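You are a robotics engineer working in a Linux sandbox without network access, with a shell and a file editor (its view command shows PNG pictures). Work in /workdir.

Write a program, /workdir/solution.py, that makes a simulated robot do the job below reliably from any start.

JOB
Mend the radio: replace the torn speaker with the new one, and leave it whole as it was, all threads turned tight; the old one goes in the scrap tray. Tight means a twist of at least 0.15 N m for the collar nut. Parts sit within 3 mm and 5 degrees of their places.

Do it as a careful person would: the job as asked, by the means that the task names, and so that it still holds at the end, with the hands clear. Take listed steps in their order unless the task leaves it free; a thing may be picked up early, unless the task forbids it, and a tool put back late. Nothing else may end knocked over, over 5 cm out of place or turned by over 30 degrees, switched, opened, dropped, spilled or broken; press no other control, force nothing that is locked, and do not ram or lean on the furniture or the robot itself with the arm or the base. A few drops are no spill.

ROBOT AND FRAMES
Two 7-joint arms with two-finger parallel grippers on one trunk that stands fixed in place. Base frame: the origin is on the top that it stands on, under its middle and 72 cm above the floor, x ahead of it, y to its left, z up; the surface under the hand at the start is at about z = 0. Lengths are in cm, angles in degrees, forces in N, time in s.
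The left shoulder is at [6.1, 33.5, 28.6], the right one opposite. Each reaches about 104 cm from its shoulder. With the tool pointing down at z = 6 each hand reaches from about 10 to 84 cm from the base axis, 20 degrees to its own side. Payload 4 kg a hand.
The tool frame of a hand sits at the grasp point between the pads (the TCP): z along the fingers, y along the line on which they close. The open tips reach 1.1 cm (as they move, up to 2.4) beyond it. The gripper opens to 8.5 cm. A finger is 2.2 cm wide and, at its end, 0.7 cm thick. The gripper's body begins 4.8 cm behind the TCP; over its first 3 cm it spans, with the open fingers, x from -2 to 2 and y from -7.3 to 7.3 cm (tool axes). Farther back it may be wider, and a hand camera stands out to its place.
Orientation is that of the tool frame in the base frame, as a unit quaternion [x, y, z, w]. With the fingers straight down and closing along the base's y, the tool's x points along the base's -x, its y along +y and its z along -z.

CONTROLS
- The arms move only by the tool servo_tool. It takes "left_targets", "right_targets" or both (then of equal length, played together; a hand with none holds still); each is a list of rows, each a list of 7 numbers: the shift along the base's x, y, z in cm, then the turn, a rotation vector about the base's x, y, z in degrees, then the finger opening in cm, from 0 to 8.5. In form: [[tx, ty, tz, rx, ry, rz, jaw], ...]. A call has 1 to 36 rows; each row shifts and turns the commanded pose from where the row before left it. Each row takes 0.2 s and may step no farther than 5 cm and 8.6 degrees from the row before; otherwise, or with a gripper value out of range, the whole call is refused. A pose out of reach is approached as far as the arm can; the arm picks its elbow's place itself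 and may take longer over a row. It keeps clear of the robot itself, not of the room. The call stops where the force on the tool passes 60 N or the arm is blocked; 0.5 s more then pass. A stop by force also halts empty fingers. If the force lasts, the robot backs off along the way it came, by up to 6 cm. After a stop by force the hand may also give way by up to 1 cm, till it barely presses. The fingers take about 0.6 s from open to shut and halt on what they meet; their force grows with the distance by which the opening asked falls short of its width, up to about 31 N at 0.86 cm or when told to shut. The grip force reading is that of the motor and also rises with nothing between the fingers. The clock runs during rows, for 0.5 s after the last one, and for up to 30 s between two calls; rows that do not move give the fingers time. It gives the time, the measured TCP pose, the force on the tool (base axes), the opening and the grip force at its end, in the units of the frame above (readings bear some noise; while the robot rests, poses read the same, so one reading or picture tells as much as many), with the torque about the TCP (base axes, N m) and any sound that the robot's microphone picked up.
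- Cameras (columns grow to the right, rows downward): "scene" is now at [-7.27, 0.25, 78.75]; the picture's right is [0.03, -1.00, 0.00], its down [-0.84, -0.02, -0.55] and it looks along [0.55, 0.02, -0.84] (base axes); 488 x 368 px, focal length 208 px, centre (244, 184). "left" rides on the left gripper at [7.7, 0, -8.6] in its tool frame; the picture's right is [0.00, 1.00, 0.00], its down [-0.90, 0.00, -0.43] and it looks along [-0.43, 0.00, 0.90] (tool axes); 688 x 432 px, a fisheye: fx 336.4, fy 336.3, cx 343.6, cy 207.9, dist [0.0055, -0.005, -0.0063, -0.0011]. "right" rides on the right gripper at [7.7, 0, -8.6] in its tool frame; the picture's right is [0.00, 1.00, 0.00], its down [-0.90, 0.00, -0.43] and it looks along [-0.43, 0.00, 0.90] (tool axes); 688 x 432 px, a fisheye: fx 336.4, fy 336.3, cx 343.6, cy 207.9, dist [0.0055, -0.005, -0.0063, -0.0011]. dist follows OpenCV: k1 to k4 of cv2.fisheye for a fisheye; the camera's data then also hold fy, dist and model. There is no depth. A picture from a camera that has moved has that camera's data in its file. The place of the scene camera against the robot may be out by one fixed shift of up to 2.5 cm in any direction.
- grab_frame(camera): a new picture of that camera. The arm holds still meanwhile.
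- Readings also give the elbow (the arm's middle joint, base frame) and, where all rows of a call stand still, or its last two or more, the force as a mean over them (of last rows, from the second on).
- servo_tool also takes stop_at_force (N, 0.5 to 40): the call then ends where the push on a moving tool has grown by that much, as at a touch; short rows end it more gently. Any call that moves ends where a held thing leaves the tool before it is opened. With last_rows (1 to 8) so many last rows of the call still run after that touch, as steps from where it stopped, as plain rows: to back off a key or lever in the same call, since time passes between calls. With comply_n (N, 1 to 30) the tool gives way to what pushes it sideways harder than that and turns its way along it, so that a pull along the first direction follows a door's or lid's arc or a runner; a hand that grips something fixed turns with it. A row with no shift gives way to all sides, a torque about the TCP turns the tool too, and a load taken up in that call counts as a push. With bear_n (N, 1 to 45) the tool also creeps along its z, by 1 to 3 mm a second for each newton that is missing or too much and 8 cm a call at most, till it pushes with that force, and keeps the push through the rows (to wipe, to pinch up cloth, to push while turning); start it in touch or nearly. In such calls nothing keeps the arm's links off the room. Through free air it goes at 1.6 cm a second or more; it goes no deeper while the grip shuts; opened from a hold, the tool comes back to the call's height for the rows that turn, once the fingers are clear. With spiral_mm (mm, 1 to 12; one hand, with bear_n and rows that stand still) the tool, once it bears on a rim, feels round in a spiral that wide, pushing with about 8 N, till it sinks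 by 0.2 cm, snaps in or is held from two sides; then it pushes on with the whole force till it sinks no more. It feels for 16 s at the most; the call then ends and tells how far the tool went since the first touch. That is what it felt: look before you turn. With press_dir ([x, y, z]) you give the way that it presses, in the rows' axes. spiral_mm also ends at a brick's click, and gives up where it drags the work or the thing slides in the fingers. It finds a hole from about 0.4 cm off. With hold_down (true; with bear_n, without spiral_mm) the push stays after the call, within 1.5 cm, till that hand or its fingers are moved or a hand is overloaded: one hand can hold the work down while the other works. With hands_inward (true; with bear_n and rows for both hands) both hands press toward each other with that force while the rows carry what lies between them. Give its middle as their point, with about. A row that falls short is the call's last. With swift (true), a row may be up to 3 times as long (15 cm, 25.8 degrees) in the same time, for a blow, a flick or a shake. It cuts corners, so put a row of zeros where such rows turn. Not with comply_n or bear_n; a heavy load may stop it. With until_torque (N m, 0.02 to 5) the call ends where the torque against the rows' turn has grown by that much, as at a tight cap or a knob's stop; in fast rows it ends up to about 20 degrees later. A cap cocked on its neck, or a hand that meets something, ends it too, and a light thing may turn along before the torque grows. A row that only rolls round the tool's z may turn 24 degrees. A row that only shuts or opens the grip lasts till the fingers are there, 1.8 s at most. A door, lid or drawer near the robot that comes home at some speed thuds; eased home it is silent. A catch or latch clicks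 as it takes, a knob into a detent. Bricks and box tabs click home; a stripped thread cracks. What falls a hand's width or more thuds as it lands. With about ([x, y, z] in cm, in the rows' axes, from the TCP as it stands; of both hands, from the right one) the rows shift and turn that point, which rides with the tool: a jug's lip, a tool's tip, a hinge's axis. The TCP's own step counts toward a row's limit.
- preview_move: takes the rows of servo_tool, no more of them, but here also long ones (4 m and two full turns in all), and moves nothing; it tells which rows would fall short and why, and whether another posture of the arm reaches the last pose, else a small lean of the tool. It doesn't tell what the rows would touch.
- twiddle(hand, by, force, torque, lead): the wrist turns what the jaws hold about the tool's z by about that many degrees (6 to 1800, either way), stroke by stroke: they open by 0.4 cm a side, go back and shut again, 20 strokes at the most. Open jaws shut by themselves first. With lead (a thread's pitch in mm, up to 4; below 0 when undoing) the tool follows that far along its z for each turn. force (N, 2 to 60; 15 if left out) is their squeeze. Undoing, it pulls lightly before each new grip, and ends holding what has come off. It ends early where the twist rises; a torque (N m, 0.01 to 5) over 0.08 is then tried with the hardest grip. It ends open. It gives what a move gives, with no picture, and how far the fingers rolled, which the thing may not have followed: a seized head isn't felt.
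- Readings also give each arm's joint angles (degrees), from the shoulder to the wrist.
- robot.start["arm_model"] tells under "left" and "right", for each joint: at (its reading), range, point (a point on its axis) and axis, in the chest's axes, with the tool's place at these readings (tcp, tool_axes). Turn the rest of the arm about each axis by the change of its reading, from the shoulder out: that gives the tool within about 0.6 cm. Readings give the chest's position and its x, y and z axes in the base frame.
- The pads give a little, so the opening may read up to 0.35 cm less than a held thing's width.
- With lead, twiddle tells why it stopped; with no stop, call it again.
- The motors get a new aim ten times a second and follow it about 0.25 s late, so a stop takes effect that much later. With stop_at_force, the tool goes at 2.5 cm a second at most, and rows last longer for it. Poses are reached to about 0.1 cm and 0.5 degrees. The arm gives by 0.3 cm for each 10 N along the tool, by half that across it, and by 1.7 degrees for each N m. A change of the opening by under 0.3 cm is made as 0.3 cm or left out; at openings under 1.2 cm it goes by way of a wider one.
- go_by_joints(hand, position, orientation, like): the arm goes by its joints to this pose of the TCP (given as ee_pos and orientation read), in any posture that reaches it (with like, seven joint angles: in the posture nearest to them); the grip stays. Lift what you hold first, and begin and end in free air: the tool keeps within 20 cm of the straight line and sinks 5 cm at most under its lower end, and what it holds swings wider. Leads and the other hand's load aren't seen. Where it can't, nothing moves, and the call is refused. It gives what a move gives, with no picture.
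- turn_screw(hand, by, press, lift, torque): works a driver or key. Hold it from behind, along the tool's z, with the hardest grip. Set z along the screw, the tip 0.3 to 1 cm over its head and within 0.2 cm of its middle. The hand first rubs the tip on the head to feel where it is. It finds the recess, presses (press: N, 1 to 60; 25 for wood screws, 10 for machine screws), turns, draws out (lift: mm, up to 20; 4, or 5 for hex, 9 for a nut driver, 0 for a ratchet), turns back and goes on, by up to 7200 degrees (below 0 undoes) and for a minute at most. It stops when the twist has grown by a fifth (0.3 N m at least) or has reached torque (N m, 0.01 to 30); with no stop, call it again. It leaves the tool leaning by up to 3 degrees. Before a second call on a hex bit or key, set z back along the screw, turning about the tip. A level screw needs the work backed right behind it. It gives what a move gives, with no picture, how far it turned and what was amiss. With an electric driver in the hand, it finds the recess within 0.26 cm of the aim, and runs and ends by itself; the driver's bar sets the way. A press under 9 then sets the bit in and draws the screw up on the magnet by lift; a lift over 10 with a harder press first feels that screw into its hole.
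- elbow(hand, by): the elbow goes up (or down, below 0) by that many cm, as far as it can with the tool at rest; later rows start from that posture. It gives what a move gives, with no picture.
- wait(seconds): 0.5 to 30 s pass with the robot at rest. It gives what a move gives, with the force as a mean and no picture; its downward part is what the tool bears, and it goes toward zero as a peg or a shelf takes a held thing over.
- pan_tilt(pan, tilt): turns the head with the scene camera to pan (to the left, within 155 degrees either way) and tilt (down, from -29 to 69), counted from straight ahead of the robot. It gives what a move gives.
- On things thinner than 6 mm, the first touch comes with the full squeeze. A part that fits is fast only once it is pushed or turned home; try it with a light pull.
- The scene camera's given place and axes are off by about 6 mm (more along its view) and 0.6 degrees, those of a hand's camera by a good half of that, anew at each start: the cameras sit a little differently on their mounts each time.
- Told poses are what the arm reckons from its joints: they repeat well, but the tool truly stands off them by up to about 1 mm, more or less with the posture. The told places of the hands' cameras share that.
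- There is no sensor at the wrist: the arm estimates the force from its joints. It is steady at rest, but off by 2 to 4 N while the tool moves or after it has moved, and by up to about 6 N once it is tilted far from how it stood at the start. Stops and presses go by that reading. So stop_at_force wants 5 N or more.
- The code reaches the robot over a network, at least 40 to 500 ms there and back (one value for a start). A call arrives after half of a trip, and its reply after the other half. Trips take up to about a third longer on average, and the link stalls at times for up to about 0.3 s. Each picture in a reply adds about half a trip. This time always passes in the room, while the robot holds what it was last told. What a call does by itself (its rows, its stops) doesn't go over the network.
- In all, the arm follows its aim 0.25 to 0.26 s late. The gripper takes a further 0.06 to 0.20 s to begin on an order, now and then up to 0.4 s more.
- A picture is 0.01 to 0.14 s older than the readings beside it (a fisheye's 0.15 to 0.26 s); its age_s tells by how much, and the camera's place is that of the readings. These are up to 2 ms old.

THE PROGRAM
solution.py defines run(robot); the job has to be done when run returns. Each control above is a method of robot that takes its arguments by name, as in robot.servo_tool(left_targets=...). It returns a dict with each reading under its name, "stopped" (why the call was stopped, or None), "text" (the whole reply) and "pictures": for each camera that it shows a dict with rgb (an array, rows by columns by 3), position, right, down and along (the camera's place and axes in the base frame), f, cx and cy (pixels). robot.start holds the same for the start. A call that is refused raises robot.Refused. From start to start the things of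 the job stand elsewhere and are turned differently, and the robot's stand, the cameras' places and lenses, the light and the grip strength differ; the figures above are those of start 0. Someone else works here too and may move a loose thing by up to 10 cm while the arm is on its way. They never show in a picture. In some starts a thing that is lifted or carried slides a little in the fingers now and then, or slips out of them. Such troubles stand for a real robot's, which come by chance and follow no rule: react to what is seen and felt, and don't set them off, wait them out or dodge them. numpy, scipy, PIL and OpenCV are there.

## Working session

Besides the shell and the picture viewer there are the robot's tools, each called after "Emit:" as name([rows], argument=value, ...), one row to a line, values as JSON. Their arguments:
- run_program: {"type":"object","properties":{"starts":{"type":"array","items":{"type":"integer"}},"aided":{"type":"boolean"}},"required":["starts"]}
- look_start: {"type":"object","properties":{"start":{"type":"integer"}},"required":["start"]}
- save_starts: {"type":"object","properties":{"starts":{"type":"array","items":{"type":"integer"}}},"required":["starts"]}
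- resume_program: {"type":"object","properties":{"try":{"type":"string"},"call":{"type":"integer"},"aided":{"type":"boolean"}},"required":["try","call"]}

Start 0 reads:
t: 0.0
left_ee_pos: [45.63, 43.93, 30.29]
left_orientation: [0.0, 1.0, 0.0, 0.0]
left_ft_force: [0.0, 0.0, 0.0]
left_ft_torque: [0.0, 0.0, 0.0]
left_finger_gap: 8.52
left_gripper_force: 0.1
left_joint angles: [8.4, 15.6, 31.8, 90.9, -8.4, 75.9, -155.5]
left_elbow: [17.6, 31.91, 69.01]
right_ee_pos: [53.58, -9.16, 28.59]
right_orientation: [0.001, 1.0, 0.001, 0.001]
right_ft_force: [0.0, 0.0, 0.0]
right_ft_torque: [0.0, 0.0, 0.0]
right_finger_gap: 8.52
right_gripper_force: 0.1
right_joint angles: [11.1, 34.9, -29.8, 66.3, 16.6, 82.8, 141.6]
right_elbow: [29.5, -28.99, 63.31]
chest position: [-0.0, -0.01, 28.57]
chest axes: [[1.0, -0.0004, 0.0], [0.0004, 1.0, 0.0], [0.0, 0.0, 1.0]]
head pan, tilt: [1.6, 56.7]
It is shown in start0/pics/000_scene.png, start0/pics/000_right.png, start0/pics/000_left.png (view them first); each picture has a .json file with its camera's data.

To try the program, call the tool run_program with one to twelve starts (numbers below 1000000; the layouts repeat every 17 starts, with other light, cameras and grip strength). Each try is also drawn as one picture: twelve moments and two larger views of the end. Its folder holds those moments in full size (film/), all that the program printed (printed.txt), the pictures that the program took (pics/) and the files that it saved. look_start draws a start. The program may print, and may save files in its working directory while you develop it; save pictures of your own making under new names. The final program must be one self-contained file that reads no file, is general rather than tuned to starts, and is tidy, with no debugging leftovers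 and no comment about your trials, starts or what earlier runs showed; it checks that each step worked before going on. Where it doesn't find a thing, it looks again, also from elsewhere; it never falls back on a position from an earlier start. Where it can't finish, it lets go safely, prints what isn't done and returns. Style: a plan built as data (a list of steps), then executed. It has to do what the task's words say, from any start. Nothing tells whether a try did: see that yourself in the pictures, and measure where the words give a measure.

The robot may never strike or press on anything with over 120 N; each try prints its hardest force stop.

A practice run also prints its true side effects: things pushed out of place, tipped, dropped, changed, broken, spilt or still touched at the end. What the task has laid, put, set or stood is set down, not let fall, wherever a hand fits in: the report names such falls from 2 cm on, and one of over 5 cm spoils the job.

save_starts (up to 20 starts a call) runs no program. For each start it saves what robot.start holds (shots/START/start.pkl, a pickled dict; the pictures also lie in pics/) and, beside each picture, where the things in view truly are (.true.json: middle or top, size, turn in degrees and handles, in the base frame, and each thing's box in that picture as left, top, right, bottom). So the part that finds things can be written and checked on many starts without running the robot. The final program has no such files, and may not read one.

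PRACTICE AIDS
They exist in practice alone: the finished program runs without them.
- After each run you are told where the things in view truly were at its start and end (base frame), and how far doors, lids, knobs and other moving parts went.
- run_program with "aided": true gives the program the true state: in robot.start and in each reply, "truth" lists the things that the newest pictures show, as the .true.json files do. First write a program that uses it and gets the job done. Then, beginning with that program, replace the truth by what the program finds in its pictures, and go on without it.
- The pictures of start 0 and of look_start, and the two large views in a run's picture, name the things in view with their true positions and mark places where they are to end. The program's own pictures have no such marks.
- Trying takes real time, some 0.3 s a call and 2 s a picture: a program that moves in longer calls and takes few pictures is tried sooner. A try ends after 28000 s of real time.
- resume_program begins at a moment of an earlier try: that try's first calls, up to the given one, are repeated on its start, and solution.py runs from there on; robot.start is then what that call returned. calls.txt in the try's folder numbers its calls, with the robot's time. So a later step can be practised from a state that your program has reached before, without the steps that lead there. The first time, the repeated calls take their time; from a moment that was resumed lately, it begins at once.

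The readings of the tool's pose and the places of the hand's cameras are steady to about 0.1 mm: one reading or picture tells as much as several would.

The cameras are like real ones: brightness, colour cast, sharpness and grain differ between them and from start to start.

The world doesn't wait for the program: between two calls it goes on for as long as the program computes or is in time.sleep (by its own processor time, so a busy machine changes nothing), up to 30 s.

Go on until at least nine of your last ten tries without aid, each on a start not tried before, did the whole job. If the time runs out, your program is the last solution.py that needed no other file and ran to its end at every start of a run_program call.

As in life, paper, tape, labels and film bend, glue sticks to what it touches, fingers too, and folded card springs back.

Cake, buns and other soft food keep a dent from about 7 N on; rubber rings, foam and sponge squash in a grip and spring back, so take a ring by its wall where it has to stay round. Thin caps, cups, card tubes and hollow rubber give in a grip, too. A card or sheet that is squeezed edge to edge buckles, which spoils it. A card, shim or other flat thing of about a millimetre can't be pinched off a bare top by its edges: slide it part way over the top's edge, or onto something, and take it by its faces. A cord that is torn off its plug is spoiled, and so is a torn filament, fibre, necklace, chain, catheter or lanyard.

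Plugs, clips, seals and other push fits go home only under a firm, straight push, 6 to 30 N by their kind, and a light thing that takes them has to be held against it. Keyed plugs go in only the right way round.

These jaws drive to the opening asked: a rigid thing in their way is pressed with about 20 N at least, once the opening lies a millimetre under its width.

```bash
cd /workdir; ls -laR . | head -50; cat start0/pics/*.json; nproc; free -g; python3 -c "import cv2, numpy, scipy; print(cv2.__version__, numpy.__version__, scipy.__version__)"
```

```text
.:
total 16
drwxr-xr-x  4 agent agent 4096 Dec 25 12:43 .
drwxr-xr-x 22 root  root  4096 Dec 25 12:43 ..
drwxr-xr-x  2 agent agent 4096 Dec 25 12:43 pics
drwxr-xr-x  3 agent agent 4096 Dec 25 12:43 start0

./pics:
total 8
drwxr-xr-x 2 agent agent 4096 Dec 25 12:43 .
drwxr-xr-x 4 agent agent 4096 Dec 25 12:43 ..

./start0:
total 12
drwxr-xr-x 3 agent agent 4096 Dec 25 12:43 .
drwxr-xr-x 4 agent agent 4096 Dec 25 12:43 ..
drwxr-xr-x 2 agent agent 4096 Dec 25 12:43 pics

./start0/pics:
total 1104
drwxr-xr-x 2 agent agent   4096 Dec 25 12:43 .
drwxr-xr-x 3 agent agent   4096 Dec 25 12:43 ..
-rw-r--r-- 1 agent agent    268 Jan  1  1970 000_left.json
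-rw-r--r-- 1 agent agent 442035 Jan  1  1970 000_left.png
-rw-r--r-- 1 agent agent    266 Jan  1  1970 000_right.json
-rw-r--r-- 1 agent agent 394897 Jan  1  1970 000_right.png
-rw-r--r-- 1 agent agent    193 Jan  1  1970 000_scene.json
-rw-r--r-- 1 agent agent 267307 Jan  1  1970 000_scene.png
{"position": [37.96, 44.01, 38.86], "right": [0.0014, 1.0, 0.0001], "down": [0.902, -0.0013, 0.4317], "along": [0.4317, -0.0005, -0.902], "f": 336.4, "cx": 343.6, "cy": 207.9, "fy": 336.3, "dist": [0.0055, -0.005, -0.0063, -0.0011], "model": "fisheye", "age_s": 0.241}{"position": [45.93, -9.09, 37.25], "right": [0.0025, 1.0, 0.0012], "down": [0.9015, -0.0027, 0.4328], "along": [0.4328, 0.0, -0.9015], "f": 336.4, "cx": 343.6, "cy": 207.9, "fy": 336.3, "dist": [0.0055, -0.005, -0.0063, -0.0011], "model": "fisheye", "age_s": 0.217}{"position": [-7.27, 0.25, 78.75], "right": [0.0278, -0.9996, 0.0], "down": [-0.8355, -0.0233, -0.549], "along": [0.5488, 0.0153, -0.8358], "f": 207.7, "cx": 244.0, "cy": 184.0, "age_s": 0.026}2
               total        used        free      shared  buff/cache   available
Mem:               3           0           3           0           0           3
Swap:              0           0           0
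4.12.0 2.3.5 1.16.1
```

View /workdir/start0/pics/000_scene.png

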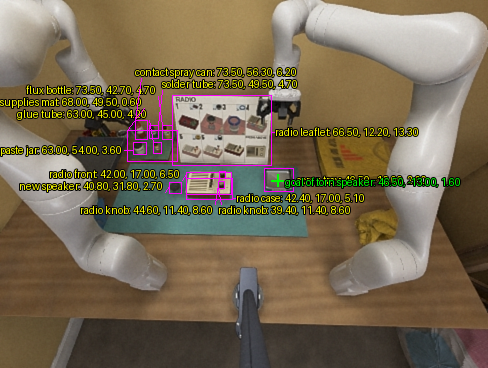

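View /workdir/start0/pics/000_right.png

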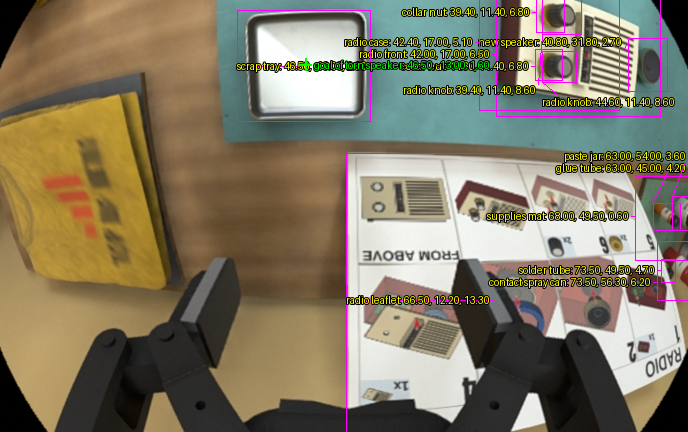

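View /workdir/start0/pics/000_left.png

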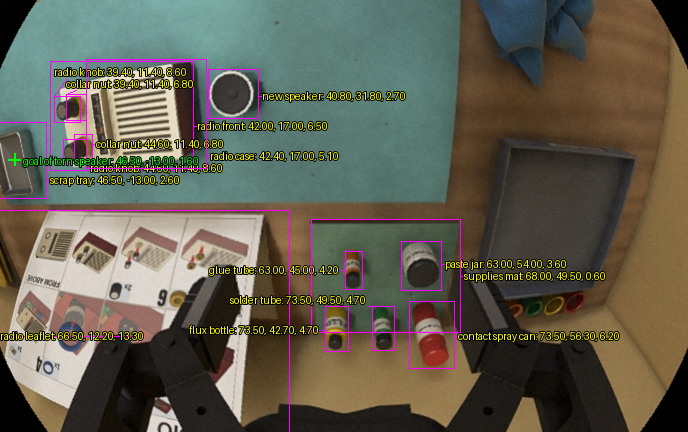

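Emit:
save_starts(starts=[0,1,2,3,4,5,6,7,8,9,10,11,12,13,14,15,16])

```text
shots/0: start.pkl, pics/000_scene.true.json, pics/000_right.true.json, pics/000_left.true.json
shots/1: start.pkl, pics/000_scene.true.json, pics/000_right.true.json, pics/000_left.true.json
shots/2: start.pkl, pics/000_scene.true.json, pics/000_right.true.json, pics/000_left.true.json
shots/3: start.pkl, pics/000_scene.true.json, pics/000_right.true.json, pics/000_left.true.json
shots/4: start.pkl, pics/000_scene.true.json, pics/000_right.true.json, pics/000_left.true.json
shots/5: start.pkl, pics/000_scene.true.json, pics/000_right.true.json, pics/000_left.true.json
shots/6: start.pkl, pics/000_scene.true.json, pics/000_right.true.json, pics/000_left.true.json
shots/7: start.pkl, pics/000_scene.true.json, pics/000_right.true.json, pics/000_left.true.json
shots/8: start.pkl, pics/000_scene.true.json, pics/000_right.true.json, pics/000_left.true.json
shots/9: start.pkl, pics/000_scene.true.json, pics/000_right.true.json, pics/000_left.true.json
shots/10: start.pkl, pics/000_scene.true.json, pics/000_right.true.json, pics/000_left.true.json
shots/11: start.pkl, pics/000_scene.true.json, pics/000_right.true.json, pics/000_left.true.json
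shots/12: start.pkl, pics/000_scene.true.json, pics/000_right.true.json, pics/000_left.true.json
shots/13: start.pkl, pics/000_scene.true.json, pics/000_right.true.json, pics/000_left.true.json
shots/14: start.pkl, pics/000_scene.true.json, pics/000_right.true.json, pics/000_left.true.json
shots/15: start.pkl, pics/000_scene.true.json, pics/000_right.true.json, pics/000_left.true.json
shots/16: start.pkl, pics/000_scene.true.json, pics/000_right.true.json, pics/000_left.true.json
```

```bash
cd /workdir; ls -R shots | head -40; cat shots/0/pics/*.true.json
```

```text
shots:
0
1
10
11
12
13
14
15
16
2
3
4
5
6
7
8
9

shots/0:
pics
start.pkl

shots/0/pics:
000_left.json
000_left.png
000_left.true.json
000_right.json
000_right.png
000_right.true.json
000_scene.json
000_scene.png
000_scene.true.json

shots/1:
pics
start.pkl

shots/1/pics:
000_left.json
{"time_s": 0.0, "things": [{"name": "new speaker", "centre": [40.8, 31.8, 2.7], "size": [5.0, 5.0, 2.9], "yaw": -94.0, "tilt": 0, "foot_top_z": [1.2, 4.1], "box": [208, 69, 258, 118]}, {"name": "radio front", "centre": [42.0, 17.0, 6.5], "size": [18.0, 10.6, 2.2], "yaw": -90.0, "tilt": 0, "foot_top_z": [5.4, 7.6], "box": [50, 61, 193, 170]}, {"name": "collar nut", "centre": [39.4, 11.4, 6.8], "size": [2.6, 2.6, 1.2], "yaw": -90.0, "tilt": 0, "foot_top_z": [6.2, 7.4], "box": [66, 94, 86, 120]}, {"name": "radio knob", "centre": [39.4, 11.4, 8.6], "size": [2.3, 2.3, 1.9], "yaw": -90.0, "tilt": 0, "foot_top_z": [7.6, 9.5], "box": [54, 96, 80, 122]}, {"name": "collar nut", "centre": [44.6, 11.4, 6.8], "size": [2.6, 2.6, 1.2], "yaw": -90.0, "tilt": 0, "foot_top_z": [6.2, 7.4], "box": [74, 134, 92, 159]}, {"name": "radio knob", "centre": [44.6, 11.4, 8.6], "size": [2.3, 2.3, 1.9], "yaw": -90.0, "tilt": 0, "foot_top_z": [7.6, 9.5],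 "box": [63, 139, 86, 163]}, {"name": "scrap tray", "top": [46.5, -13.0, 1.6], "size": [11.4, 10.4], "yaw": -90.0}, {"name": "scrap tray", "centre": [46.5, -13.0, 2.6], "size": [12.0, 11.0, 2.8], "yaw": -90.0, "tilt": 0, "foot_top_z": [1.2, 4.0], "box": [-14, 122, 46, 198]}, {"name": "glue tube", "centre": [63.0, 45.0, 4.2], "size": [2.0, 2.0, 6.0], "yaw": -90.0, "tilt": 0, "foot_top_z": [1.2, 7.2], "box": [345, 251, 362, 289]}, {"name": "radio leaflet", "centre": [66.5, 12.2, 13.3], "size": [42.0, 19.3, 26.5], "yaw": -91.0, "tilt": 0, "foot_top_z": [0.0, 26.5], "box": [-23, 210, 289, 464]}, {"name": "paste jar", "centre": [63.0, 54.0, 3.6], "size": [4.4, 4.4, 4.8], "yaw": -90.0, "tilt": 0, "foot_top_z": [1.2, 6.0], "box": [401, 241, 441, 290]}, {"name": "radio case", "centre": [42.4, 17.0, 5.1], "size": [18.0, 11.3, 7.8], "yaw": -90.0, "tilt": 0, "foot_top_z": [1.2, 9.0], "box": [86, 59, 206, 168]}, {"name": "supplies mat", "centre": [68.0, 49.5, 0.6], "size": [20.0, 20.0, 1.2], "yaw": -90.0, "tilt": 0, "foot_top_z": [0.0, 1.2], "box": [311, 219, 460, 332]}, {"name": "flux bottle", "centre": [73.5, 42.7, 4.7], "size": [3.2, 3.2, 7.0], "yaw": -90.0, "tilt": 0, "foot_top_z": [1.2, 8.2], "box": [325, 306, 348, 351]}, {"name": "solder tube", "centre": [73.5, 49.5, 4.7], "size": [2.4, 2.4, 7.0], "yaw": -90.0, "tilt": 0, "foot_top_z": [1.2, 8.2], "box": [372, 306, 394, 350]}, {"name": "contact spray can", "centre": [73.5, 56.3, 6.2], "size": [3.8, 3.8, 10.0], "yaw": -90.0, "tilt": 0, "foot_top_z": [1.2, 11.2], "box": [409, 301, 454, 368]}]}{"time_s": 0.0, "things": [{"name": "new speaker", "centre": [40.8, 31.8, 2.7], "size": [5.0, 5.0, 2.9], "yaw": -94.0, "tilt": 0, "foot_top_z": [1.2, 4.1], "box": [628, 38, 667, 91]}, {"name": "radio front", "centre": [42.0, 17.0, 6.5], "size":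 [18.0, 10.6, 2.2], "yaw": -90.0, "tilt": 0, "foot_top_z": [5.4, 7.6], "box": [496, -21, 660, 116]}, {"name": "collar nut", "centre": [39.4, 11.4, 6.8], "size": [2.6, 2.6, 1.2], "yaw": -90.0, "tilt": 0, "foot_top_z": [6.2, 7.4], "box": [536, -2, 564, 32]}, {"name": "radio knob", "centre": [39.4, 11.4, 8.6], "size": [2.3, 2.3, 1.9], "yaw": -90.0, "tilt": 0, "foot_top_z": [7.6, 9.5], "box": [542, -4, 581, 34]}, {"name": "collar nut", "centre": [44.6, 11.4, 6.8], "size": [2.6, 2.6, 1.2], "yaw": -90.0, "tilt": 0, "foot_top_z": [6.2, 7.4], "box": [535, 49, 562, 80]}, {"name": "radio knob", "centre": [44.6, 11.4, 8.6], "size": [2.3, 2.3, 1.9], "yaw": -90.0, "tilt": 0, "foot_top_z": [7.6, 9.5], "box": [542, 51, 576, 82]}, {"name": "scrap tray", "top": [46.5, -13.0, 1.6], "size": [11.4, 10.4], "yaw": -90.0}, {"name": "scrap tray", "centre": [46.5, -13.0, 2.6], "size": [12.0, 11.0, 2.8], "yaw": -90.0, "tilt": 0, "foot_top_z": [1.2, 4.0], "box": [237, 10, 370, 121]}, {"name": "glue tube", "centre": [63.0, 45.0, 4.2], "size": [2.0, 2.0, 6.0], "yaw": -90.0, "tilt": 0, "foot_top_z": [1.2, 7.2], "box": [653, 203, 680, 230]}, {"name": "radio leaflet", "centre": [66.5, 12.2, 13.3], "size": [42.0, 19.3, 26.5], "yaw": -91.0, "tilt": 0, "foot_top_z": [0.0, 26.5], "box": [346, 153, 708, 452]}, {"name": "paste jar", "centre": [63.0, 54.0, 3.6], "size": [4.4, 4.4, 4.8], "yaw": -90.0, "tilt": 0, "foot_top_z": [1.2, 6.0], "box": [672, 196, 699, 230]}, {"name": "radio case", "centre": [42.4, 17.0, 5.1], "size": [18.0, 11.3, 7.8], "yaw": -90.0, "tilt": 0, "foot_top_z": [1.2, 9.0], "box": [479, -24, 619, 110]}, {"name": "supplies mat", "centre": [68.0, 49.5, 0.6], "size": [20.0, 20.0, 1.2], "yaw": -90.0, "tilt": 0, "foot_top_z": [0.0, 1.2], "box": [635, 176, 697, 260]}, {"name": "flux bottle", "centre":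 [73.5, 42.7, 4.7], "size": [3.2, 3.2, 7.0], "yaw": -90.0, "tilt": 0, "foot_top_z": [1.2, 8.2]}, {"name": "solder tube", "centre": [73.5, 49.5, 4.7], "size": [2.4, 2.4, 7.0], "yaw": -90.0, "tilt": 0, "foot_top_z": [1.2, 8.2], "box": [661, 259, 675, 282]}, {"name": "contact spray can", "centre": [73.5, 56.3, 6.2], "size": [3.8, 3.8, 10.0], "yaw": -90.0, "tilt": 0, "foot_top_z": [1.2, 11.2], "box": [657, 241, 702, 300]}]}{"time_s": 0.0, "things": [{"name": "new speaker", "centre": [40.8, 31.8, 2.7], "size": [5.0, 5.0, 2.9], "yaw": -94.0, "tilt": 0, "foot_top_z": [1.2, 4.1], "box": [169, 182, 181, 193]}, {"name": "radio front", "centre": [42.0, 17.0, 6.5], "size": [18.0, 10.6, 2.2], "yaw": -90.0, "tilt": 0, "foot_top_z": [5.4, 7.6], "box": [186, 172, 231, 194]}, {"name": "collar nut", "centre": [39.4, 11.4, 6.8], "size": [2.6, 2.6, 1.2], "yaw": -90.0, "tilt": 0, "foot_top_z": [6.2, 7.4]}, {"name": "radio knob", "centre": [39.4, 11.4, 8.6], "size": [2.3, 2.3, 1.9], "yaw": -90.0, "tilt": 0, "foot_top_z": [7.6, 9.5], "box": [218, 181, 224, 188]}, {"name": "collar nut", "centre": [44.6, 11.4, 6.8], "size": [2.6, 2.6, 1.2], "yaw": -90.0, "tilt": 0, "foot_top_z": [6.2, 7.4]}, {"name": "radio knob", "centre": [44.6, 11.4, 8.6], "size": [2.3, 2.3, 1.9], "yaw": -90.0, "tilt": 0, "foot_top_z": [7.6, 9.5], "box": [219, 171, 225, 178]}, {"name": "scrap tray", "top": [46.5, -13.0, 1.6], "size": [11.4, 10.4], "yaw": -90.0}, {"name": "scrap tray", "centre": [46.5, -13.0, 2.6], "size": [12.0, 11.0, 2.8], "yaw": -90.0, "tilt": 0, "foot_top_z": [1.2, 4.0], "box": [264, 168, 293, 191]}, {"name": "glue tube", "centre": [63.0, 45.0, 4.2], "size": [2.0, 2.0, 6.0], "yaw": -90.0, "tilt": 0, "foot_top_z": [1.2, 7.2], "box": [153, 142, 161, 153]}, {"name": "radio leaflet", "centre": [66.5, 12.2, 13.3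], "size": [42.0, 19.3, 26.5], "yaw": -91.0, "tilt": 0, "foot_top_z": [0.0, 26.5], "box": [172, 95, 271, 165]}, {"name": "paste jar", "centre": [63.0, 54.0, 3.6], "size": [4.4, 4.4, 4.8], "yaw": -90.0, "tilt": 0, "foot_top_z": [1.2, 6.0], "box": [133, 142, 146, 154]}, {"name": "radio case", "centre": [42.4, 17.0, 5.1], "size": [18.0, 11.3, 7.8], "yaw": -90.0, "tilt": 0, "foot_top_z": [1.2, 9.0], "box": [186, 178, 232, 199]}, {"name": "supplies mat", "centre": [68.0, 49.5, 0.6], "size": [20.0, 20.0, 1.2], "yaw": -90.0, "tilt": 0, "foot_top_z": [0.0, 1.2], "box": [127, 130, 177, 161]}, {"name": "flux bottle", "centre": [73.5, 42.7, 4.7], "size": [3.2, 3.2, 7.0], "yaw": -90.0, "tilt": 0, "foot_top_z": [1.2, 8.2], "box": [162, 125, 172, 139]}, {"name": "solder tube", "centre": [73.5, 49.5, 4.7], "size": [2.4, 2.4, 7.0], "yaw": -90.0, "tilt": 0, "foot_top_z": [1.2, 8.2], "box": [149, 125, 158, 138]}, {"name": "contact spray can", "centre": [73.5, 56.3, 6.2], "size": [3.8, 3.8, 10.0], "yaw": -90.0, "tilt": 0, "foot_top_z": [1.2, 11.2], "box": [135, 120, 147, 139]}]}
```

```bash
cd /workdir; cat > dump.py <<'E'
import json,glob,pickle,numpy as np,cv2
for s in range(17):
    d={}
    for f in glob.glob(f'shots/{s}/pics/*.true.json'):
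        for t in json.load(open(f))['things']:
            if 'centre' in t: d[(t['name'],tuple(t['centre']))]=t
    st=pickle.load(open(f'shots/{s}/start.pkl','rb'))
    print('==',s,st['left_ee_pos'],st['right_ee_pos'],st['head pan, tilt'], st['chest position'])
    for k in sorted(d):
        t=d[k]
        if t['name'] in('glue tube','paste jar','flux bottle','solder tube','contact spray can'):continue
        print('   ',t['name'],t['centre'],t['size'],t['yaw'],t['foot_top_z'])
print(st.keys()); print(st['text']); print(st['arm_model'])
print({k:(v if k!='rgb' else v.shape) for k,v in st['pictures']['left'].items()})
ims=[cv2.imread(f'shots/{s}/pics/000_scene.png') for s in range(17)]
ims.append(np.zeros_like(ims[0]))
cv2.imwrite('m1.png',np.vstack([np.hstack(ims[i*3:i*3+3]) for i in range(3)]))
cv2.imwrite('m2.png',np.vstack([np.hstack(ims[9+i*3:9+i*3+3]) for i in range(3)]))
E
python3 dump.py
```

```text
== 0 [45.63, 43.93, 30.29] [53.58, -9.16, 28.59] [1.6, 56.7] [-0.0, -0.01, 28.57]
    collar nut [39.4, 11.4, 6.8] [2.6, 2.6, 1.2] -90.0 [6.2, 7.4]
    collar nut [44.6, 11.4, 6.8] [2.6, 2.6, 1.2] -90.0 [6.2, 7.4]
    new speaker [40.8, 31.8, 2.7] [5.0, 5.0, 2.9] -94.0 [1.2, 4.1]
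    radio case [42.4, 17.0, 5.1] [18.0, 11.3, 7.8] -90.0 [1.2, 9.0]
    radio front [42.0, 17.0, 6.5] [18.0, 10.6, 2.2] -90.0 [5.4, 7.6]
    radio knob [39.4, 11.4, 8.6] [2.3, 2.3, 1.9] -90.0 [7.6, 9.5]
    radio knob [44.6, 11.4, 8.6] [2.3, 2.3, 1.9] -90.0 [7.6, 9.5]
    radio leaflet [66.5, 12.2, 13.3] [42.0, 19.3, 26.5] -91.0 [0.0, 26.5]
    scrap tray [46.5, -13.0, 2.6] [12.0, 11.0, 2.8] -90.0 [1.2, 4.0]
    supplies mat [68.0, 49.5, 0.6] [20.0, 20.0, 1.2] -90.0 [0.0, 1.2]
== 1 [44.32, 44.37, 35.64] [37.56, -1.66, 36.37] [5.7, 61.6] [-0.02, 0.0, 28.56]
    collar nut [39.4, 11.4, 6.8] [2.6, 2.6, 1.2] -90.0 [6.2, 7.4]
    collar nut [44.6, 11.4, 6.8] [2.6, 2.6, 1.2] -90.0 [6.2, 7.4]
    new speaker [53.4, 32.6, 2.7] [5.0, 5.0, 2.9] -7.0 [1.2, 4.1]
    radio case [42.4, 17.0, 5.1] [18.0, 11.3, 7.8] -90.0 [1.2, 9.0]
    radio front [42.0, 17.0, 6.5] [18.0, 10.6, 2.2] -90.0 [5.4, 7.6]
    radio knob [39.4, 11.4, 8.6] [2.3, 2.3, 1.9] -90.0 [7.6, 9.5]
    radio knob [44.6, 11.4, 8.6] [2.3, 2.3, 1.9] -90.0 [7.6, 9.5]
    scrap tray [46.5, -13.0, 2.6] [12.0, 11.0, 2.8] -90.0 [1.2, 4.0]
    supplies mat [68.0, 49.5, 0.6] [20.0, 20.0, 1.2] -90.0 [0.0, 1.2]
    teal work mat [38.0, 17.0, 0.6] [80.0, 34.0, 1.2] -90.0 [0.0, 1.2]
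== 2 [47.81, 40.61, 31.87] [37.59, 0.1, 27.89] [19.1, 45.5] [0.01, -0.01, 28.57]
    collar nut [39.4, 11.4, 6.8] [2.6, 2.6, 1.2] -90.0 [6.2, 7.4]
    collar nut [44.6, 11.4, 6.8] [2.6, 2.6, 1.2] -90.0 [6.2, 7.4]
    new speaker [49.0, 34.2, 2.7] [5.0, 5.0, 2.9] -61.0 [1.2, 4.1]
    radio case [42.4, 17.0, 5.1] [18.0, 11.3, 7.8] -90.0 [1.2, 9.0]
    radio front [42.0, 17.0, 6.5] [18.0, 10.6, 2.2] -90.0 [5.4, 7.6]
    radio knob [39.4, 11.4, 8.6] [2.3, 2.3, 1.9] -90.0 [7.6, 9.5]
    radio knob [44.6, 11.4, 8.6] [2.3, 2.3, 1.9] -90.0 [7.6, 9.5]
    radio leaflet [66.4, 16.6, 13.3] [42.0, 19.3, 26.5] -89.0 [0.0, 26.5]
    scrap tray [46.5, -13.0, 2.6] [12.0, 11.0, 2.8] -90.0 [1.2, 4.0]
    supplies mat [68.0, 49.5, 0.6] [20.0, 20.0, 1.2] -90.0 [0.0, 1.2]
    teal work mat [38.0, 17.0, 0.6] [80.0, 34.0, 1.2] -90.0 [0.0, 1.2]
== 3 [42.47, 33.93, 34.24] [45.28, -8.07, 28.2] [-2.0, 47.9] [-0.01, 0.0, 28.6]
    collar nut [39.4, 11.4, 6.8] [2.6, 2.6, 1.2] -90.0 [6.2, 7.4]
    collar nut [44.6, 11.4, 6.8] [2.6, 2.6, 1.2] -90.0 [6.2, 7.4]
    new speaker [43.8, 33.5, 2.7] [5.0, 5.0, 2.9] 16.0 [1.2, 4.1]
    radio case [42.4, 17.0, 5.1] [18.0, 11.3, 7.8] -90.0 [1.2, 9.0]
    radio front [42.0, 17.0, 6.5] [18.0, 10.6, 2.2] -90.0 [5.4, 7.6]
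    radio knob [39.4, 11.4, 8.6] [2.3, 2.3, 1.9] -90.0 [7.6, 9.5]
    radio knob [44.6, 11.4, 8.6] [2.3, 2.3, 1.9] -90.0 [7.6, 9.5]
    radio leaflet [67.5, 17.0, 13.3] [42.0, 19.3, 26.5] -90.0 [0.0, 26.5]
    scrap tray [46.5, -13.0, 2.6] [12.0, 11.0, 2.8] -90.0 [1.2, 4.0]
    supplies mat [68.0, 49.5, 0.6] [20.0, 20.0, 1.2] -90.0 [0.0, 1.2]
    teal work mat [38.0, 17.0, 0.6] [80.0, 34.0, 1.2] -90.0 [0.0, 1.2]
== 4 [44.03, 44.64, 36.2] [37.6, -0.12, 37.6] [6.4, 54.1] [-0.0, 0.01, 28.58]
    collar nut [39.4, 11.4, 6.8] [2.6, 2.6, 1.2] -90.0 [6.2, 7.4]
    collar nut [44.6, 11.4, 6.8] [2.6, 2.6, 1.2] -90.0 [6.2, 7.4]
    new speaker [50.1, 34.4, 2.7] [5.0, 5.0, 2.9] -136.0 [1.2, 4.1]
    radio case [42.4, 17.0, 5.1] [18.0, 11.3, 7.8] -90.0 [1.2, 9.0]
    radio front [42.0, 17.0, 6.5] [18.0, 10.6, 2.2] -90.0 [5.4, 7.6]
    radio knob [39.4, 11.4, 8.6] [2.3, 2.3, 1.9] -90.0 [7.6, 9.5]
    radio knob [44.6, 11.4, 8.6] [2.3, 2.3, 1.9] -90.0 [7.6, 9.5]
    scrap tray [46.5, -13.0, 2.6] [12.0, 11.0, 2.8] -90.0 [1.2, 4.0]
    supplies mat [68.0, 49.5, 0.6] [20.0, 20.0, 1.2] -90.0 [0.0, 1.2]
    teal work mat [38.0, 17.0, 0.6] [80.0, 34.0, 1.2] -90.0 [0.0, 1.2]
== 5 [41.91, 34.63, 31.17] [37.55, -2.15, 32.96] [7.9, 55.4] [0.0, 0.0, 28.57]
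    collar nut [39.4, 11.4, 6.8] [2.6, 2.6, 1.2] -90.0 [6.2, 7.4]
    collar nut [44.6, 11.4, 6.8] [2.6, 2.6, 1.2] -90.0 [6.2, 7.4]
    new speaker [53.0, 17.0, 2.7] [5.0, 5.0, 2.9] -57.0 [1.2, 4.1]
    radio case [42.4, 17.0, 5.1] [18.0, 11.3, 7.8] -90.0 [1.2, 9.0]
    radio front [42.0, 17.0, 6.5] [18.0, 10.6, 2.2] -90.0 [5.4, 7.6]
    radio knob [39.4, 11.4, 8.6] [2.3, 2.3, 1.9] -90.0 [7.6, 9.5]
    radio knob [44.6, 11.4, 8.6] [2.3, 2.3, 1.9] -90.0 [7.6, 9.5]
    radio leaflet [67.5, 17.0, 13.3] [42.0, 19.3, 26.5] -90.0 [0.0, 26.5]
    scrap tray [46.5, -13.0, 2.6] [12.0, 11.0, 2.8] -90.0 [1.2, 4.0]
    supplies mat [68.0, 49.5, 0.6] [20.0, 20.0, 1.2] -90.0 [0.0, 1.2]
    teal work mat [38.0, 17.0, 0.6] [80.0, 34.0, 1.2] -90.0 [0.0, 1.2]
== 6 [47.31, 41.18, 36.59] [37.56, -2.58, 36.44] [3.3, 57.5] [-0.0, -0.01, 28.57]
    collar nut [39.4, 11.4, 6.8] [2.6, 2.6, 1.2] -90.0 [6.2, 7.4]
    collar nut [44.6, 11.4, 6.8] [2.6, 2.6, 1.2] -90.0 [6.2, 7.4]
    new speaker [38.0, 34.1, 2.7] [5.0, 5.0, 2.9] -23.0 [1.2, 4.1]
    radio case [42.4, 17.0, 5.1] [18.0, 11.3, 7.8] -90.0 [1.2, 9.0]
    radio front [42.0, 17.0, 6.5] [18.0, 10.6, 2.2] -90.0 [5.4, 7.6]
    radio knob [39.4, 11.4, 8.6] [2.3, 2.3, 1.9] -90.0 [7.6, 9.5]
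    radio knob [44.6, 11.4, 8.6] [2.3, 2.3, 1.9] -90.0 [7.6, 9.5]
    scrap tray [46.5, -13.0, 2.6] [12.0, 11.0, 2.8] -90.0 [1.2, 4.0]
    supplies mat [68.0, 49.5, 0.6] [20.0, 20.0, 1.2] -90.0 [0.0, 1.2]
    teal work mat [38.0, 17.0, 0.6] [80.0, 34.0, 1.2] -90.0 [0.0, 1.2]
== 7 [41.41, 35.2, 28.98] [37.63, -0.75, 31.46] [22.1, 48.9] [0.0, -0.0, 28.6]
    collar nut [39.4, 11.4, 6.8] [2.6, 2.6, 1.2] -90.0 [6.2, 7.4]
    collar nut [44.6, 11.4, 6.8] [2.6, 2.6, 1.2] -90.0 [6.2, 7.4]
    new speaker [44.5, 32.8, 2.7] [5.0, 5.0, 2.9] -162.0 [1.2, 4.1]
    radio case [42.4, 17.0, 5.1] [18.0, 11.3, 7.8] -90.0 [1.2, 9.0]
    radio front [42.0, 17.0, 6.5] [18.0, 10.6, 2.2] -90.0 [5.4, 7.6]
    radio knob [39.4, 11.4, 8.6] [2.3, 2.3, 1.9] -90.0 [7.6, 9.5]
    radio knob [44.6, 11.4, 8.6] [2.3, 2.3, 1.9] -90.0 [7.6, 9.5]
    radio leaflet [67.5, 15.8, 13.3] [42.0, 19.3, 26.5] -90.0 [0.0, 26.5]
    scrap tray [46.5, -13.0, 2.6] [12.0, 11.0, 2.8] -90.0 [1.2, 4.0]
    supplies mat [68.0, 49.5, 0.6] [20.0, 20.0, 1.2] -90.0 [0.0, 1.2]
    teal work mat [38.0, 17.0, 0.6] [80.0, 34.0, 1.2] -90.0 [0.0, 1.2]
== 8 [41.96, 34.5, 34.11] [45.22, -8.21, 35.7] [10.3, 55.8] [0.0, -0.0, 28.58]
    collar nut [39.4, 11.4, 6.8] [2.6, 2.6, 1.2] -90.0 [6.2, 7.4]
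    collar nut [44.6, 11.4, 6.8] [2.6, 2.6, 1.2] -90.0 [6.2, 7.4]
    new speaker [41.8, 31.0, 2.7] [5.0, 5.0, 2.9] -151.0 [1.2, 4.1]
    radio case [42.4, 17.0, 5.1] [18.0, 11.3, 7.8] -90.0 [1.2, 9.0]
    radio front [42.0, 17.0, 6.5] [18.0, 10.6, 2.2] -90.0 [5.4, 7.6]
    radio knob [39.4, 11.4, 8.6] [2.3, 2.3, 1.9] -90.0 [7.6, 9.5]
    radio knob [44.6, 11.4, 8.6] [2.3, 2.3, 1.9] -90.0 [7.6, 9.5]
    radio leaflet [66.9, 15.4, 13.3] [42.0, 19.3, 26.5] -91.0 [0.0, 26.5]
    scrap tray [46.5, -13.0, 2.6] [12.0, 11.0, 2.8] -90.0 [1.2, 4.0]
    supplies mat [68.0, 49.5, 0.6] [20.0, 20.0, 1.2] -90.0 [0.0, 1.2]
    teal work mat [38.0, 17.0, 0.6] [80.0, 34.0, 1.2] -90.0 [0.0, 1.2]
== 9 [40.86, 41.95, 37.35] [45.28, -7.6, 36.72] [13.6, 56.0] [0.03, 0.0, 28.59]
    collar nut [39.4, 11.4, 6.8] [2.6, 2.6, 1.2] -90.0 [6.2, 7.4]
    collar nut [44.6, 11.4, 6.8] [2.6, 2.6, 1.2] -90.0 [6.2, 7.4]
    new speaker [46.1, 31.1, 2.7] [5.0, 5.0, 2.9] 157.0 [1.2, 4.1]
    radio case [42.4, 17.0, 5.1] [18.0, 11.3, 7.8] -90.0 [1.2, 9.0]
    radio front [42.0, 17.0, 6.5] [18.0, 10.6, 2.2] -90.0 [5.4, 7.6]
    radio knob [39.4, 11.4, 8.6] [2.3, 2.3, 1.9] -90.0 [7.6, 9.5]
    radio knob [44.6, 11.4, 8.6] [2.3, 2.3, 1.9] -90.0 [7.6, 9.5]
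    radio leaflet [67.5, 16.8, 13.3] [42.0, 19.3, 26.5] -90.0 [0.0, 26.5]
    scrap tray [46.5, -13.0, 2.6] [12.0, 11.0, 2.8] -90.0 [1.2, 4.0]
    teal work mat [38.0, 17.0, 0.6] [80.0, 34.0, 1.2] -90.0 [0.0, 1.2]
== 10 [40.05, 36.76, 33.7] [45.54, -6.39, 28.06] [-1.7, 51.1] [-0.01, 0.01, 28.58]
    collar nut [39.4, 11.4, 6.8] [2.6, 2.6, 1.2] -90.0 [6.2, 7.4]
    collar nut [44.6, 11.4, 6.8] [2.6, 2.6, 1.2] -90.0 [6.2, 7.4]
    new speaker [51.0, 30.5, 2.7] [5.0, 5.0, 2.9] -165.0 [1.2, 4.1]
    radio case [42.4, 17.0, 5.1] [18.0, 11.3, 7.8] -90.0 [1.2, 9.0]
    radio front [42.0, 17.0, 6.5] [18.0, 10.6, 2.2] -90.0 [5.4, 7.6]
    radio knob [39.4, 11.4, 8.6] [2.3, 2.3, 1.9] -90.0 [7.6, 9.5]
    radio knob [44.6, 11.4, 8.6] [2.3, 2.3, 1.9] -90.0 [7.6, 9.5]
    radio leaflet [67.5, 17.0, 13.3] [42.0, 19.3, 26.5] -90.0 [0.0, 26.5]
    scrap tray [46.5, -13.0, 2.6] [12.0, 11.0, 2.8] -90.0 [1.2, 4.0]
    teal work mat [38.0, 17.0, 0.6] [80.0, 34.0, 1.2] -90.0 [0.0, 1.2]
== 11 [47.95, 40.45, 34.41] [45.32, -7.65, 32.62] [1.4, 61.8] [0.01, 0.01, 28.57]
    collar nut [39.4, 11.4, 6.8] [2.6, 2.6, 1.2] -90.0 [6.2, 7.4]
    collar nut [44.6, 11.4, 6.8] [2.6, 2.6, 1.2] -90.0 [6.2, 7.4]
    new speaker [48.9, 32.3, 2.7] [5.0, 5.0, 2.9] -99.0 [1.2, 4.1]
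    radio case [42.4, 17.0, 5.1] [18.0, 11.3, 7.8] -90.0 [1.2, 9.0]
    radio front [42.0, 17.0, 6.5] [18.0, 10.6, 2.2] -90.0 [5.4, 7.6]
    radio knob [39.4, 11.4, 8.6] [2.3, 2.3, 1.9] -90.0 [7.6, 9.5]
    radio knob [44.6, 11.4, 8.6] [2.3, 2.3, 1.9] -90.0 [7.6, 9.5]
    radio leaflet [66.9, 15.6, 13.3] [42.0, 19.3, 26.5] -89.0 [0.0, 26.5]
    scrap tray [46.5, -13.0, 2.6] [12.0, 11.0, 2.8] -90.0 [1.2, 4.0]
    supplies mat [68.0, 49.5, 0.6] [20.0, 20.0, 1.2] -90.0 [0.0, 1.2]
    teal work mat [38.0, 17.0, 0.6] [80.0, 34.0, 1.2] -90.0 [0.0, 1.2]
== 12 [43.72, 40.03, 26.67] [37.3, -5.09, 30.56] [16.3, 63.6] [-0.01, 0.0, 28.58]
    collar nut [39.4, 11.4, 6.8] [2.6, 2.6, 1.2] -90.0 [6.2, 7.4]
    collar nut [44.6, 11.4, 6.8] [2.6, 2.6, 1.2] -90.0 [6.2, 7.4]
    new speaker [43.8, 32.3, 2.7] [5.0, 5.0, 2.9] -100.0 [1.2, 4.1]
    radio case [42.4, 17.0, 5.1] [18.0, 11.3, 7.8] -90.0 [1.2, 9.0]
    radio front [42.0, 17.0, 6.5] [18.0, 10.6, 2.2] -90.0 [5.4, 7.6]
    radio knob [39.4, 11.4, 8.6] [2.3, 2.3, 1.9] -90.0 [7.6, 9.5]
    radio knob [44.6, 11.4, 8.6] [2.3, 2.3, 1.9] -90.0 [7.6, 9.5]
    radio leaflet [67.4, 16.2, 13.3] [42.0, 19.3, 26.5] -90.0 [0.0, 26.5]
    scrap tray [46.5, -13.0, 2.6] [12.0, 11.0, 2.8] -90.0 [1.2, 4.0]
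    supplies mat [68.0, 49.5, 0.6] [20.0, 20.0, 1.2] -90.0 [0.0, 1.2]
    teal work mat [38.0, 17.0, 0.6] [80.0, 34.0, 1.2] -90.0 [0.0, 1.2]
== 13 [43.69, 45.05, 35.14] [37.5, -2.74, 33.21] [7.4, 54.8] [0.01, -0.01, 28.58]Traceback (most recent call last):
  File "/workdir/dump.py", line 12, in <module>
    print('   ',t['name'],t['centre'],t['size'],t['yaw'],t['foot_top_z'])
                                      ~^^^^^^^^
KeyError: 'size'
```

View /workdir/m1.png

```text
The path /workdir/m1.png does not exist. Please provide a valid path.
```

View /workdir/m2.png

```text
The path /workdir/m2.png does not exist. Please provide a valid path.
```

```bash
cd /workdir; sed -i "s/t\['size'\],t\['yaw'\],t\['foot_top_z'\]/t.get('size'),t.get('yaw'),t.get('foot_top_z')/" dump.py; python3 dump.py | sed -n '/^== 13/,$p' | grep -v -e 'collar nut \[' -e 'radio knob \['
```

```text
== 13 [43.69, 45.05, 35.14] [37.5, -2.74, 33.21] [7.4, 54.8] [0.01, -0.01, 28.58]
    blue cloth [27.3, 66.9, 2.1] None None None
    new speaker [49.3, 35.2, 2.7] [5.0, 5.0, 2.9] -4.0 [1.2, 4.1]
    radio case [42.4, 17.0, 5.1] [18.0, 11.3, 7.8] -90.0 [1.2, 9.0]
    radio front [42.0, 17.0, 6.5] [18.0, 10.6, 2.2] -90.0 [5.4, 7.6]
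    radio leaflet [66.5, 16.1, 13.3] [42.0, 19.3, 26.5] -89.0 [0.0, 26.5]
    scrap tray [46.5, -13.0, 2.6] [12.0, 11.0, 2.8] -90.0 [1.2, 4.0]
    supplies mat [68.0, 49.5, 0.6] [20.0, 20.0, 1.2] -90.0 [0.0, 1.2]
    teal work mat [38.0, 17.0, 0.6] [80.0, 34.0, 1.2] -90.0 [0.0, 1.2]
== 14 [42.7, 46.05, 36.07] [37.65, -2.07, 27.26] [8.4, 55.2] [0.01, -0.01, 28.58]
    blue cloth [27.3, 66.9, 2.1] None None None
    new speaker [39.5, 36.7, 2.7] [5.0, 5.0, 2.9] -78.0 [1.2, 4.1]
    radio case [42.4, 17.0, 5.1] [18.0, 11.3, 7.8] -90.0 [1.2, 9.0]
    radio front [42.0, 17.0, 6.5] [18.0, 10.6, 2.2] -90.0 [5.4, 7.6]
    radio leaflet [67.5, 17.0, 13.3] [42.0, 19.3, 26.5] -90.0 [0.0, 26.5]
    scrap tray [46.5, -13.0, 2.6] [12.0, 11.0, 2.8] -90.0 [1.2, 4.0]
    supplies mat [68.0, 49.5, 0.6] [20.0, 20.0, 1.2] -90.0 [0.0, 1.2]
    teal work mat [38.0, 17.0, 0.6] [80.0, 34.0, 1.2] -90.0 [0.0, 1.2]
== 15 [51.46, 39.28, 26.96] [37.45, -3.69, 37.48] [16.8, 53.8] [0.0, -0.0, 28.57]
    new speaker [52.7, 31.6, 2.7] [5.0, 5.0, 2.9] 48.0 [1.2, 4.1]
    radio case [42.4, 17.0, 5.1] [18.0, 11.3, 7.8] -90.0 [1.2, 9.0]
    radio front [42.0, 17.0, 6.5] [18.0, 10.6, 2.2] -90.0 [5.4, 7.6]
    radio leaflet [67.5, 17.0, 13.3] [42.0, 19.3, 26.5] -90.0 [0.0, 26.5]
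    supplies mat [68.0, 49.5, 0.6] [20.0, 20.0, 1.2] -90.0 [0.0, 1.2]
    teal work mat [38.0, 17.0, 0.6] [80.0, 34.0, 1.2] -90.0 [0.0, 1.2]
== 16 [54.14, 49.61, 26.74] [37.28, -5.03, 35.08] [19.2, 62.8] [0.01, -0.01, 28.57]
    new speaker [52.3, 24.0, 2.7] [5.0, 5.0, 2.9] -3.0 [1.2, 4.1]
    radio case [42.4, 17.0, 5.1] [18.0, 11.3, 7.8] -90.0 [1.2, 9.0]
    radio front [42.0, 17.0, 6.5] [18.0, 10.6, 2.2] -90.0 [5.4, 7.6]
    scrap tray [46.5, -13.0, 2.6] [12.0, 11.0, 2.8] -90.0 [1.2, 4.0]
    service tray [62.0, 76.0, 1.5] [24.4, 31.2, 3.0] -90.0 [0.0, 3.0]
    supplies mat [68.0, 49.5, 0.6] [20.0, 20.0, 1.2] -90.0 [0.0, 1.2]
dict_keys(['stopped', 'text', 't', 'left_ee_pos', 'left_orientation', 'left_ft_force', 'left_ft_torque', 'left_finger_gap', 'left_gripper_force', 'left_joint angles', 'left_elbow', 'right_ee_pos', 'right_orientation', 'right_ft_force', 'right_ft_torque', 'right_finger_gap', 'right_gripper_force', 'right_joint angles', 'right_elbow', 'chest position', 'chest axes', 'head pan, tilt', 'pictures', 'arm_model'])
t: 0.0
left_ee_pos: [54.14, 49.61, 26.74]
left_orientation: [0.0, 1.0, 0.0, 0.0]
left_ft_force: [0.0, 0.0, 0.0]
left_ft_torque: [0.0, 0.0, 0.0]
left_finger_gap: 8.52
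left_gripper_force: 0.1
left_joint angles: [9.3, 34.8, 51.2, 76.4, -26.8, 81.1, -139.3]
left_elbow: [30.19, 29.81, 62.8]
right_ee_pos: [37.28, -5.03, 35.08]
right_orientation: [0.001, 1.0, 0.0, -0.001]
right_ft_force: [0.0, 0.0, 0.0]
right_ft_torque: [0.0, 0.0, 0.0]
right_finger_gap: 8.52
right_gripper_force: 0.1
right_joint angles: [34.3, 15.3, -10.0, 80.8, 2.6, 84.3, 135.8]
right_elbow: [15.4, -27.29, 69.22]
chest position: [0.01, -0.01, 28.57]
chest axes: [[1.0, 0.0, 0.0], [0.0, 1.0, 0.0], [0.0, 0.0, 1.0]]
head pan, tilt: [19.2, 62.8]
{'left': {'at': [9.27, 34.82, 51.17, 76.38, -26.78, 81.11, -139.27], 'range': [[-175.0, 175.0], [-126.0, 126.0], [-175.0, 175.0], [2.0, 145.0], [-175.0, 175.0], [-117.0, 117.0], [-175.0, 175.0]], 'point': [[6.0, 33.0, -12.83], [6.09, 33.53, 0.0], [18.04, 32.22, 17.28], [30.24, 29.83, 34.26], [46.17, 42.81, 30.76], [54.11, 49.63, 29.12], [54.13, 49.61, 12.38]], 'axis': [[0.0, 0.0, -1.0], [0.1611, 0.9869, 0.0], [0.5635, -0.092, 0.821], [-0.5302, 0.7218, 0.4448], [0.7484, 0.645, -0.1545], [-0.6529, 0.7575, -0.0005], [0.0003, -0.0004, -1.0]], 'slides': [False, False, False, False, False, False, False], 'tcp': [54.13, 49.61, -1.83], 'tool_axes': [[-1.0, -0.0006, -0.0003], [-0.0006, 1.0, -0.0004], [0.0003, -0.0004, -1.0]]}, 'right': {'at': [34.28, 15.26, -9.96, 80.79, 2.57, 84.28, 135.78], 'range': [[-175.0, 175.0], [-126.0, 126.0], [-175.0, 175.0], [2.0, 145.0], [-175.0, 175.0], [-117.0, 117.0], [-175.0, 175.0]], 'point': [[6.0, -33.0, -12.83], [6.3, -33.44, 0.0], [11.24, -30.85, 20.3], [15.37, -27.28, 40.63], [29.8, -12.37, 38.54], [37.35, -5.02, 37.46], [37.3, -5.01, 20.72]], 'axis': [[0.0, 0.0, 1.0], [-0.5632, 0.8263, 0.0], [-0.2175, -0.1482, -0.9647], [-0.6926, 0.7198, 0.0455], [-0.7137, -0.6931, 0.1015], [-0.6966, 0.7174, 0.001], [0.0021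, 0.0006, 1.0]], 'slides': [False, False, False, False, False, False, False], 'tcp': [37.28, -5.02, 6.51], 'tool_axes': [[-1.0, 0.001, 0.0021], [0.001, 1.0, -0.0006], [-0.0021, -0.0006, -1.0]]}}
{'position': array([46.39, 49.68, 35.29]), 'right': array([-4.e-04,  1.e+00, -1.e-04]), 'down': array([9.032e-01, 4.000e-04, 4.293e-01]), 'along': array([ 4.293e-01,  1.000e-04, -9.032e-01]), 'f': 336.4, 'cx': 343.6, 'cy': 207.9, 'fy': 336.3, 'dist': array([ 0.0055, -0.005 , -0.0063, -0.0011]), 'model': 'fisheye', 'age_s': 0.232, 'rgb': (432, 688, 3)}
```

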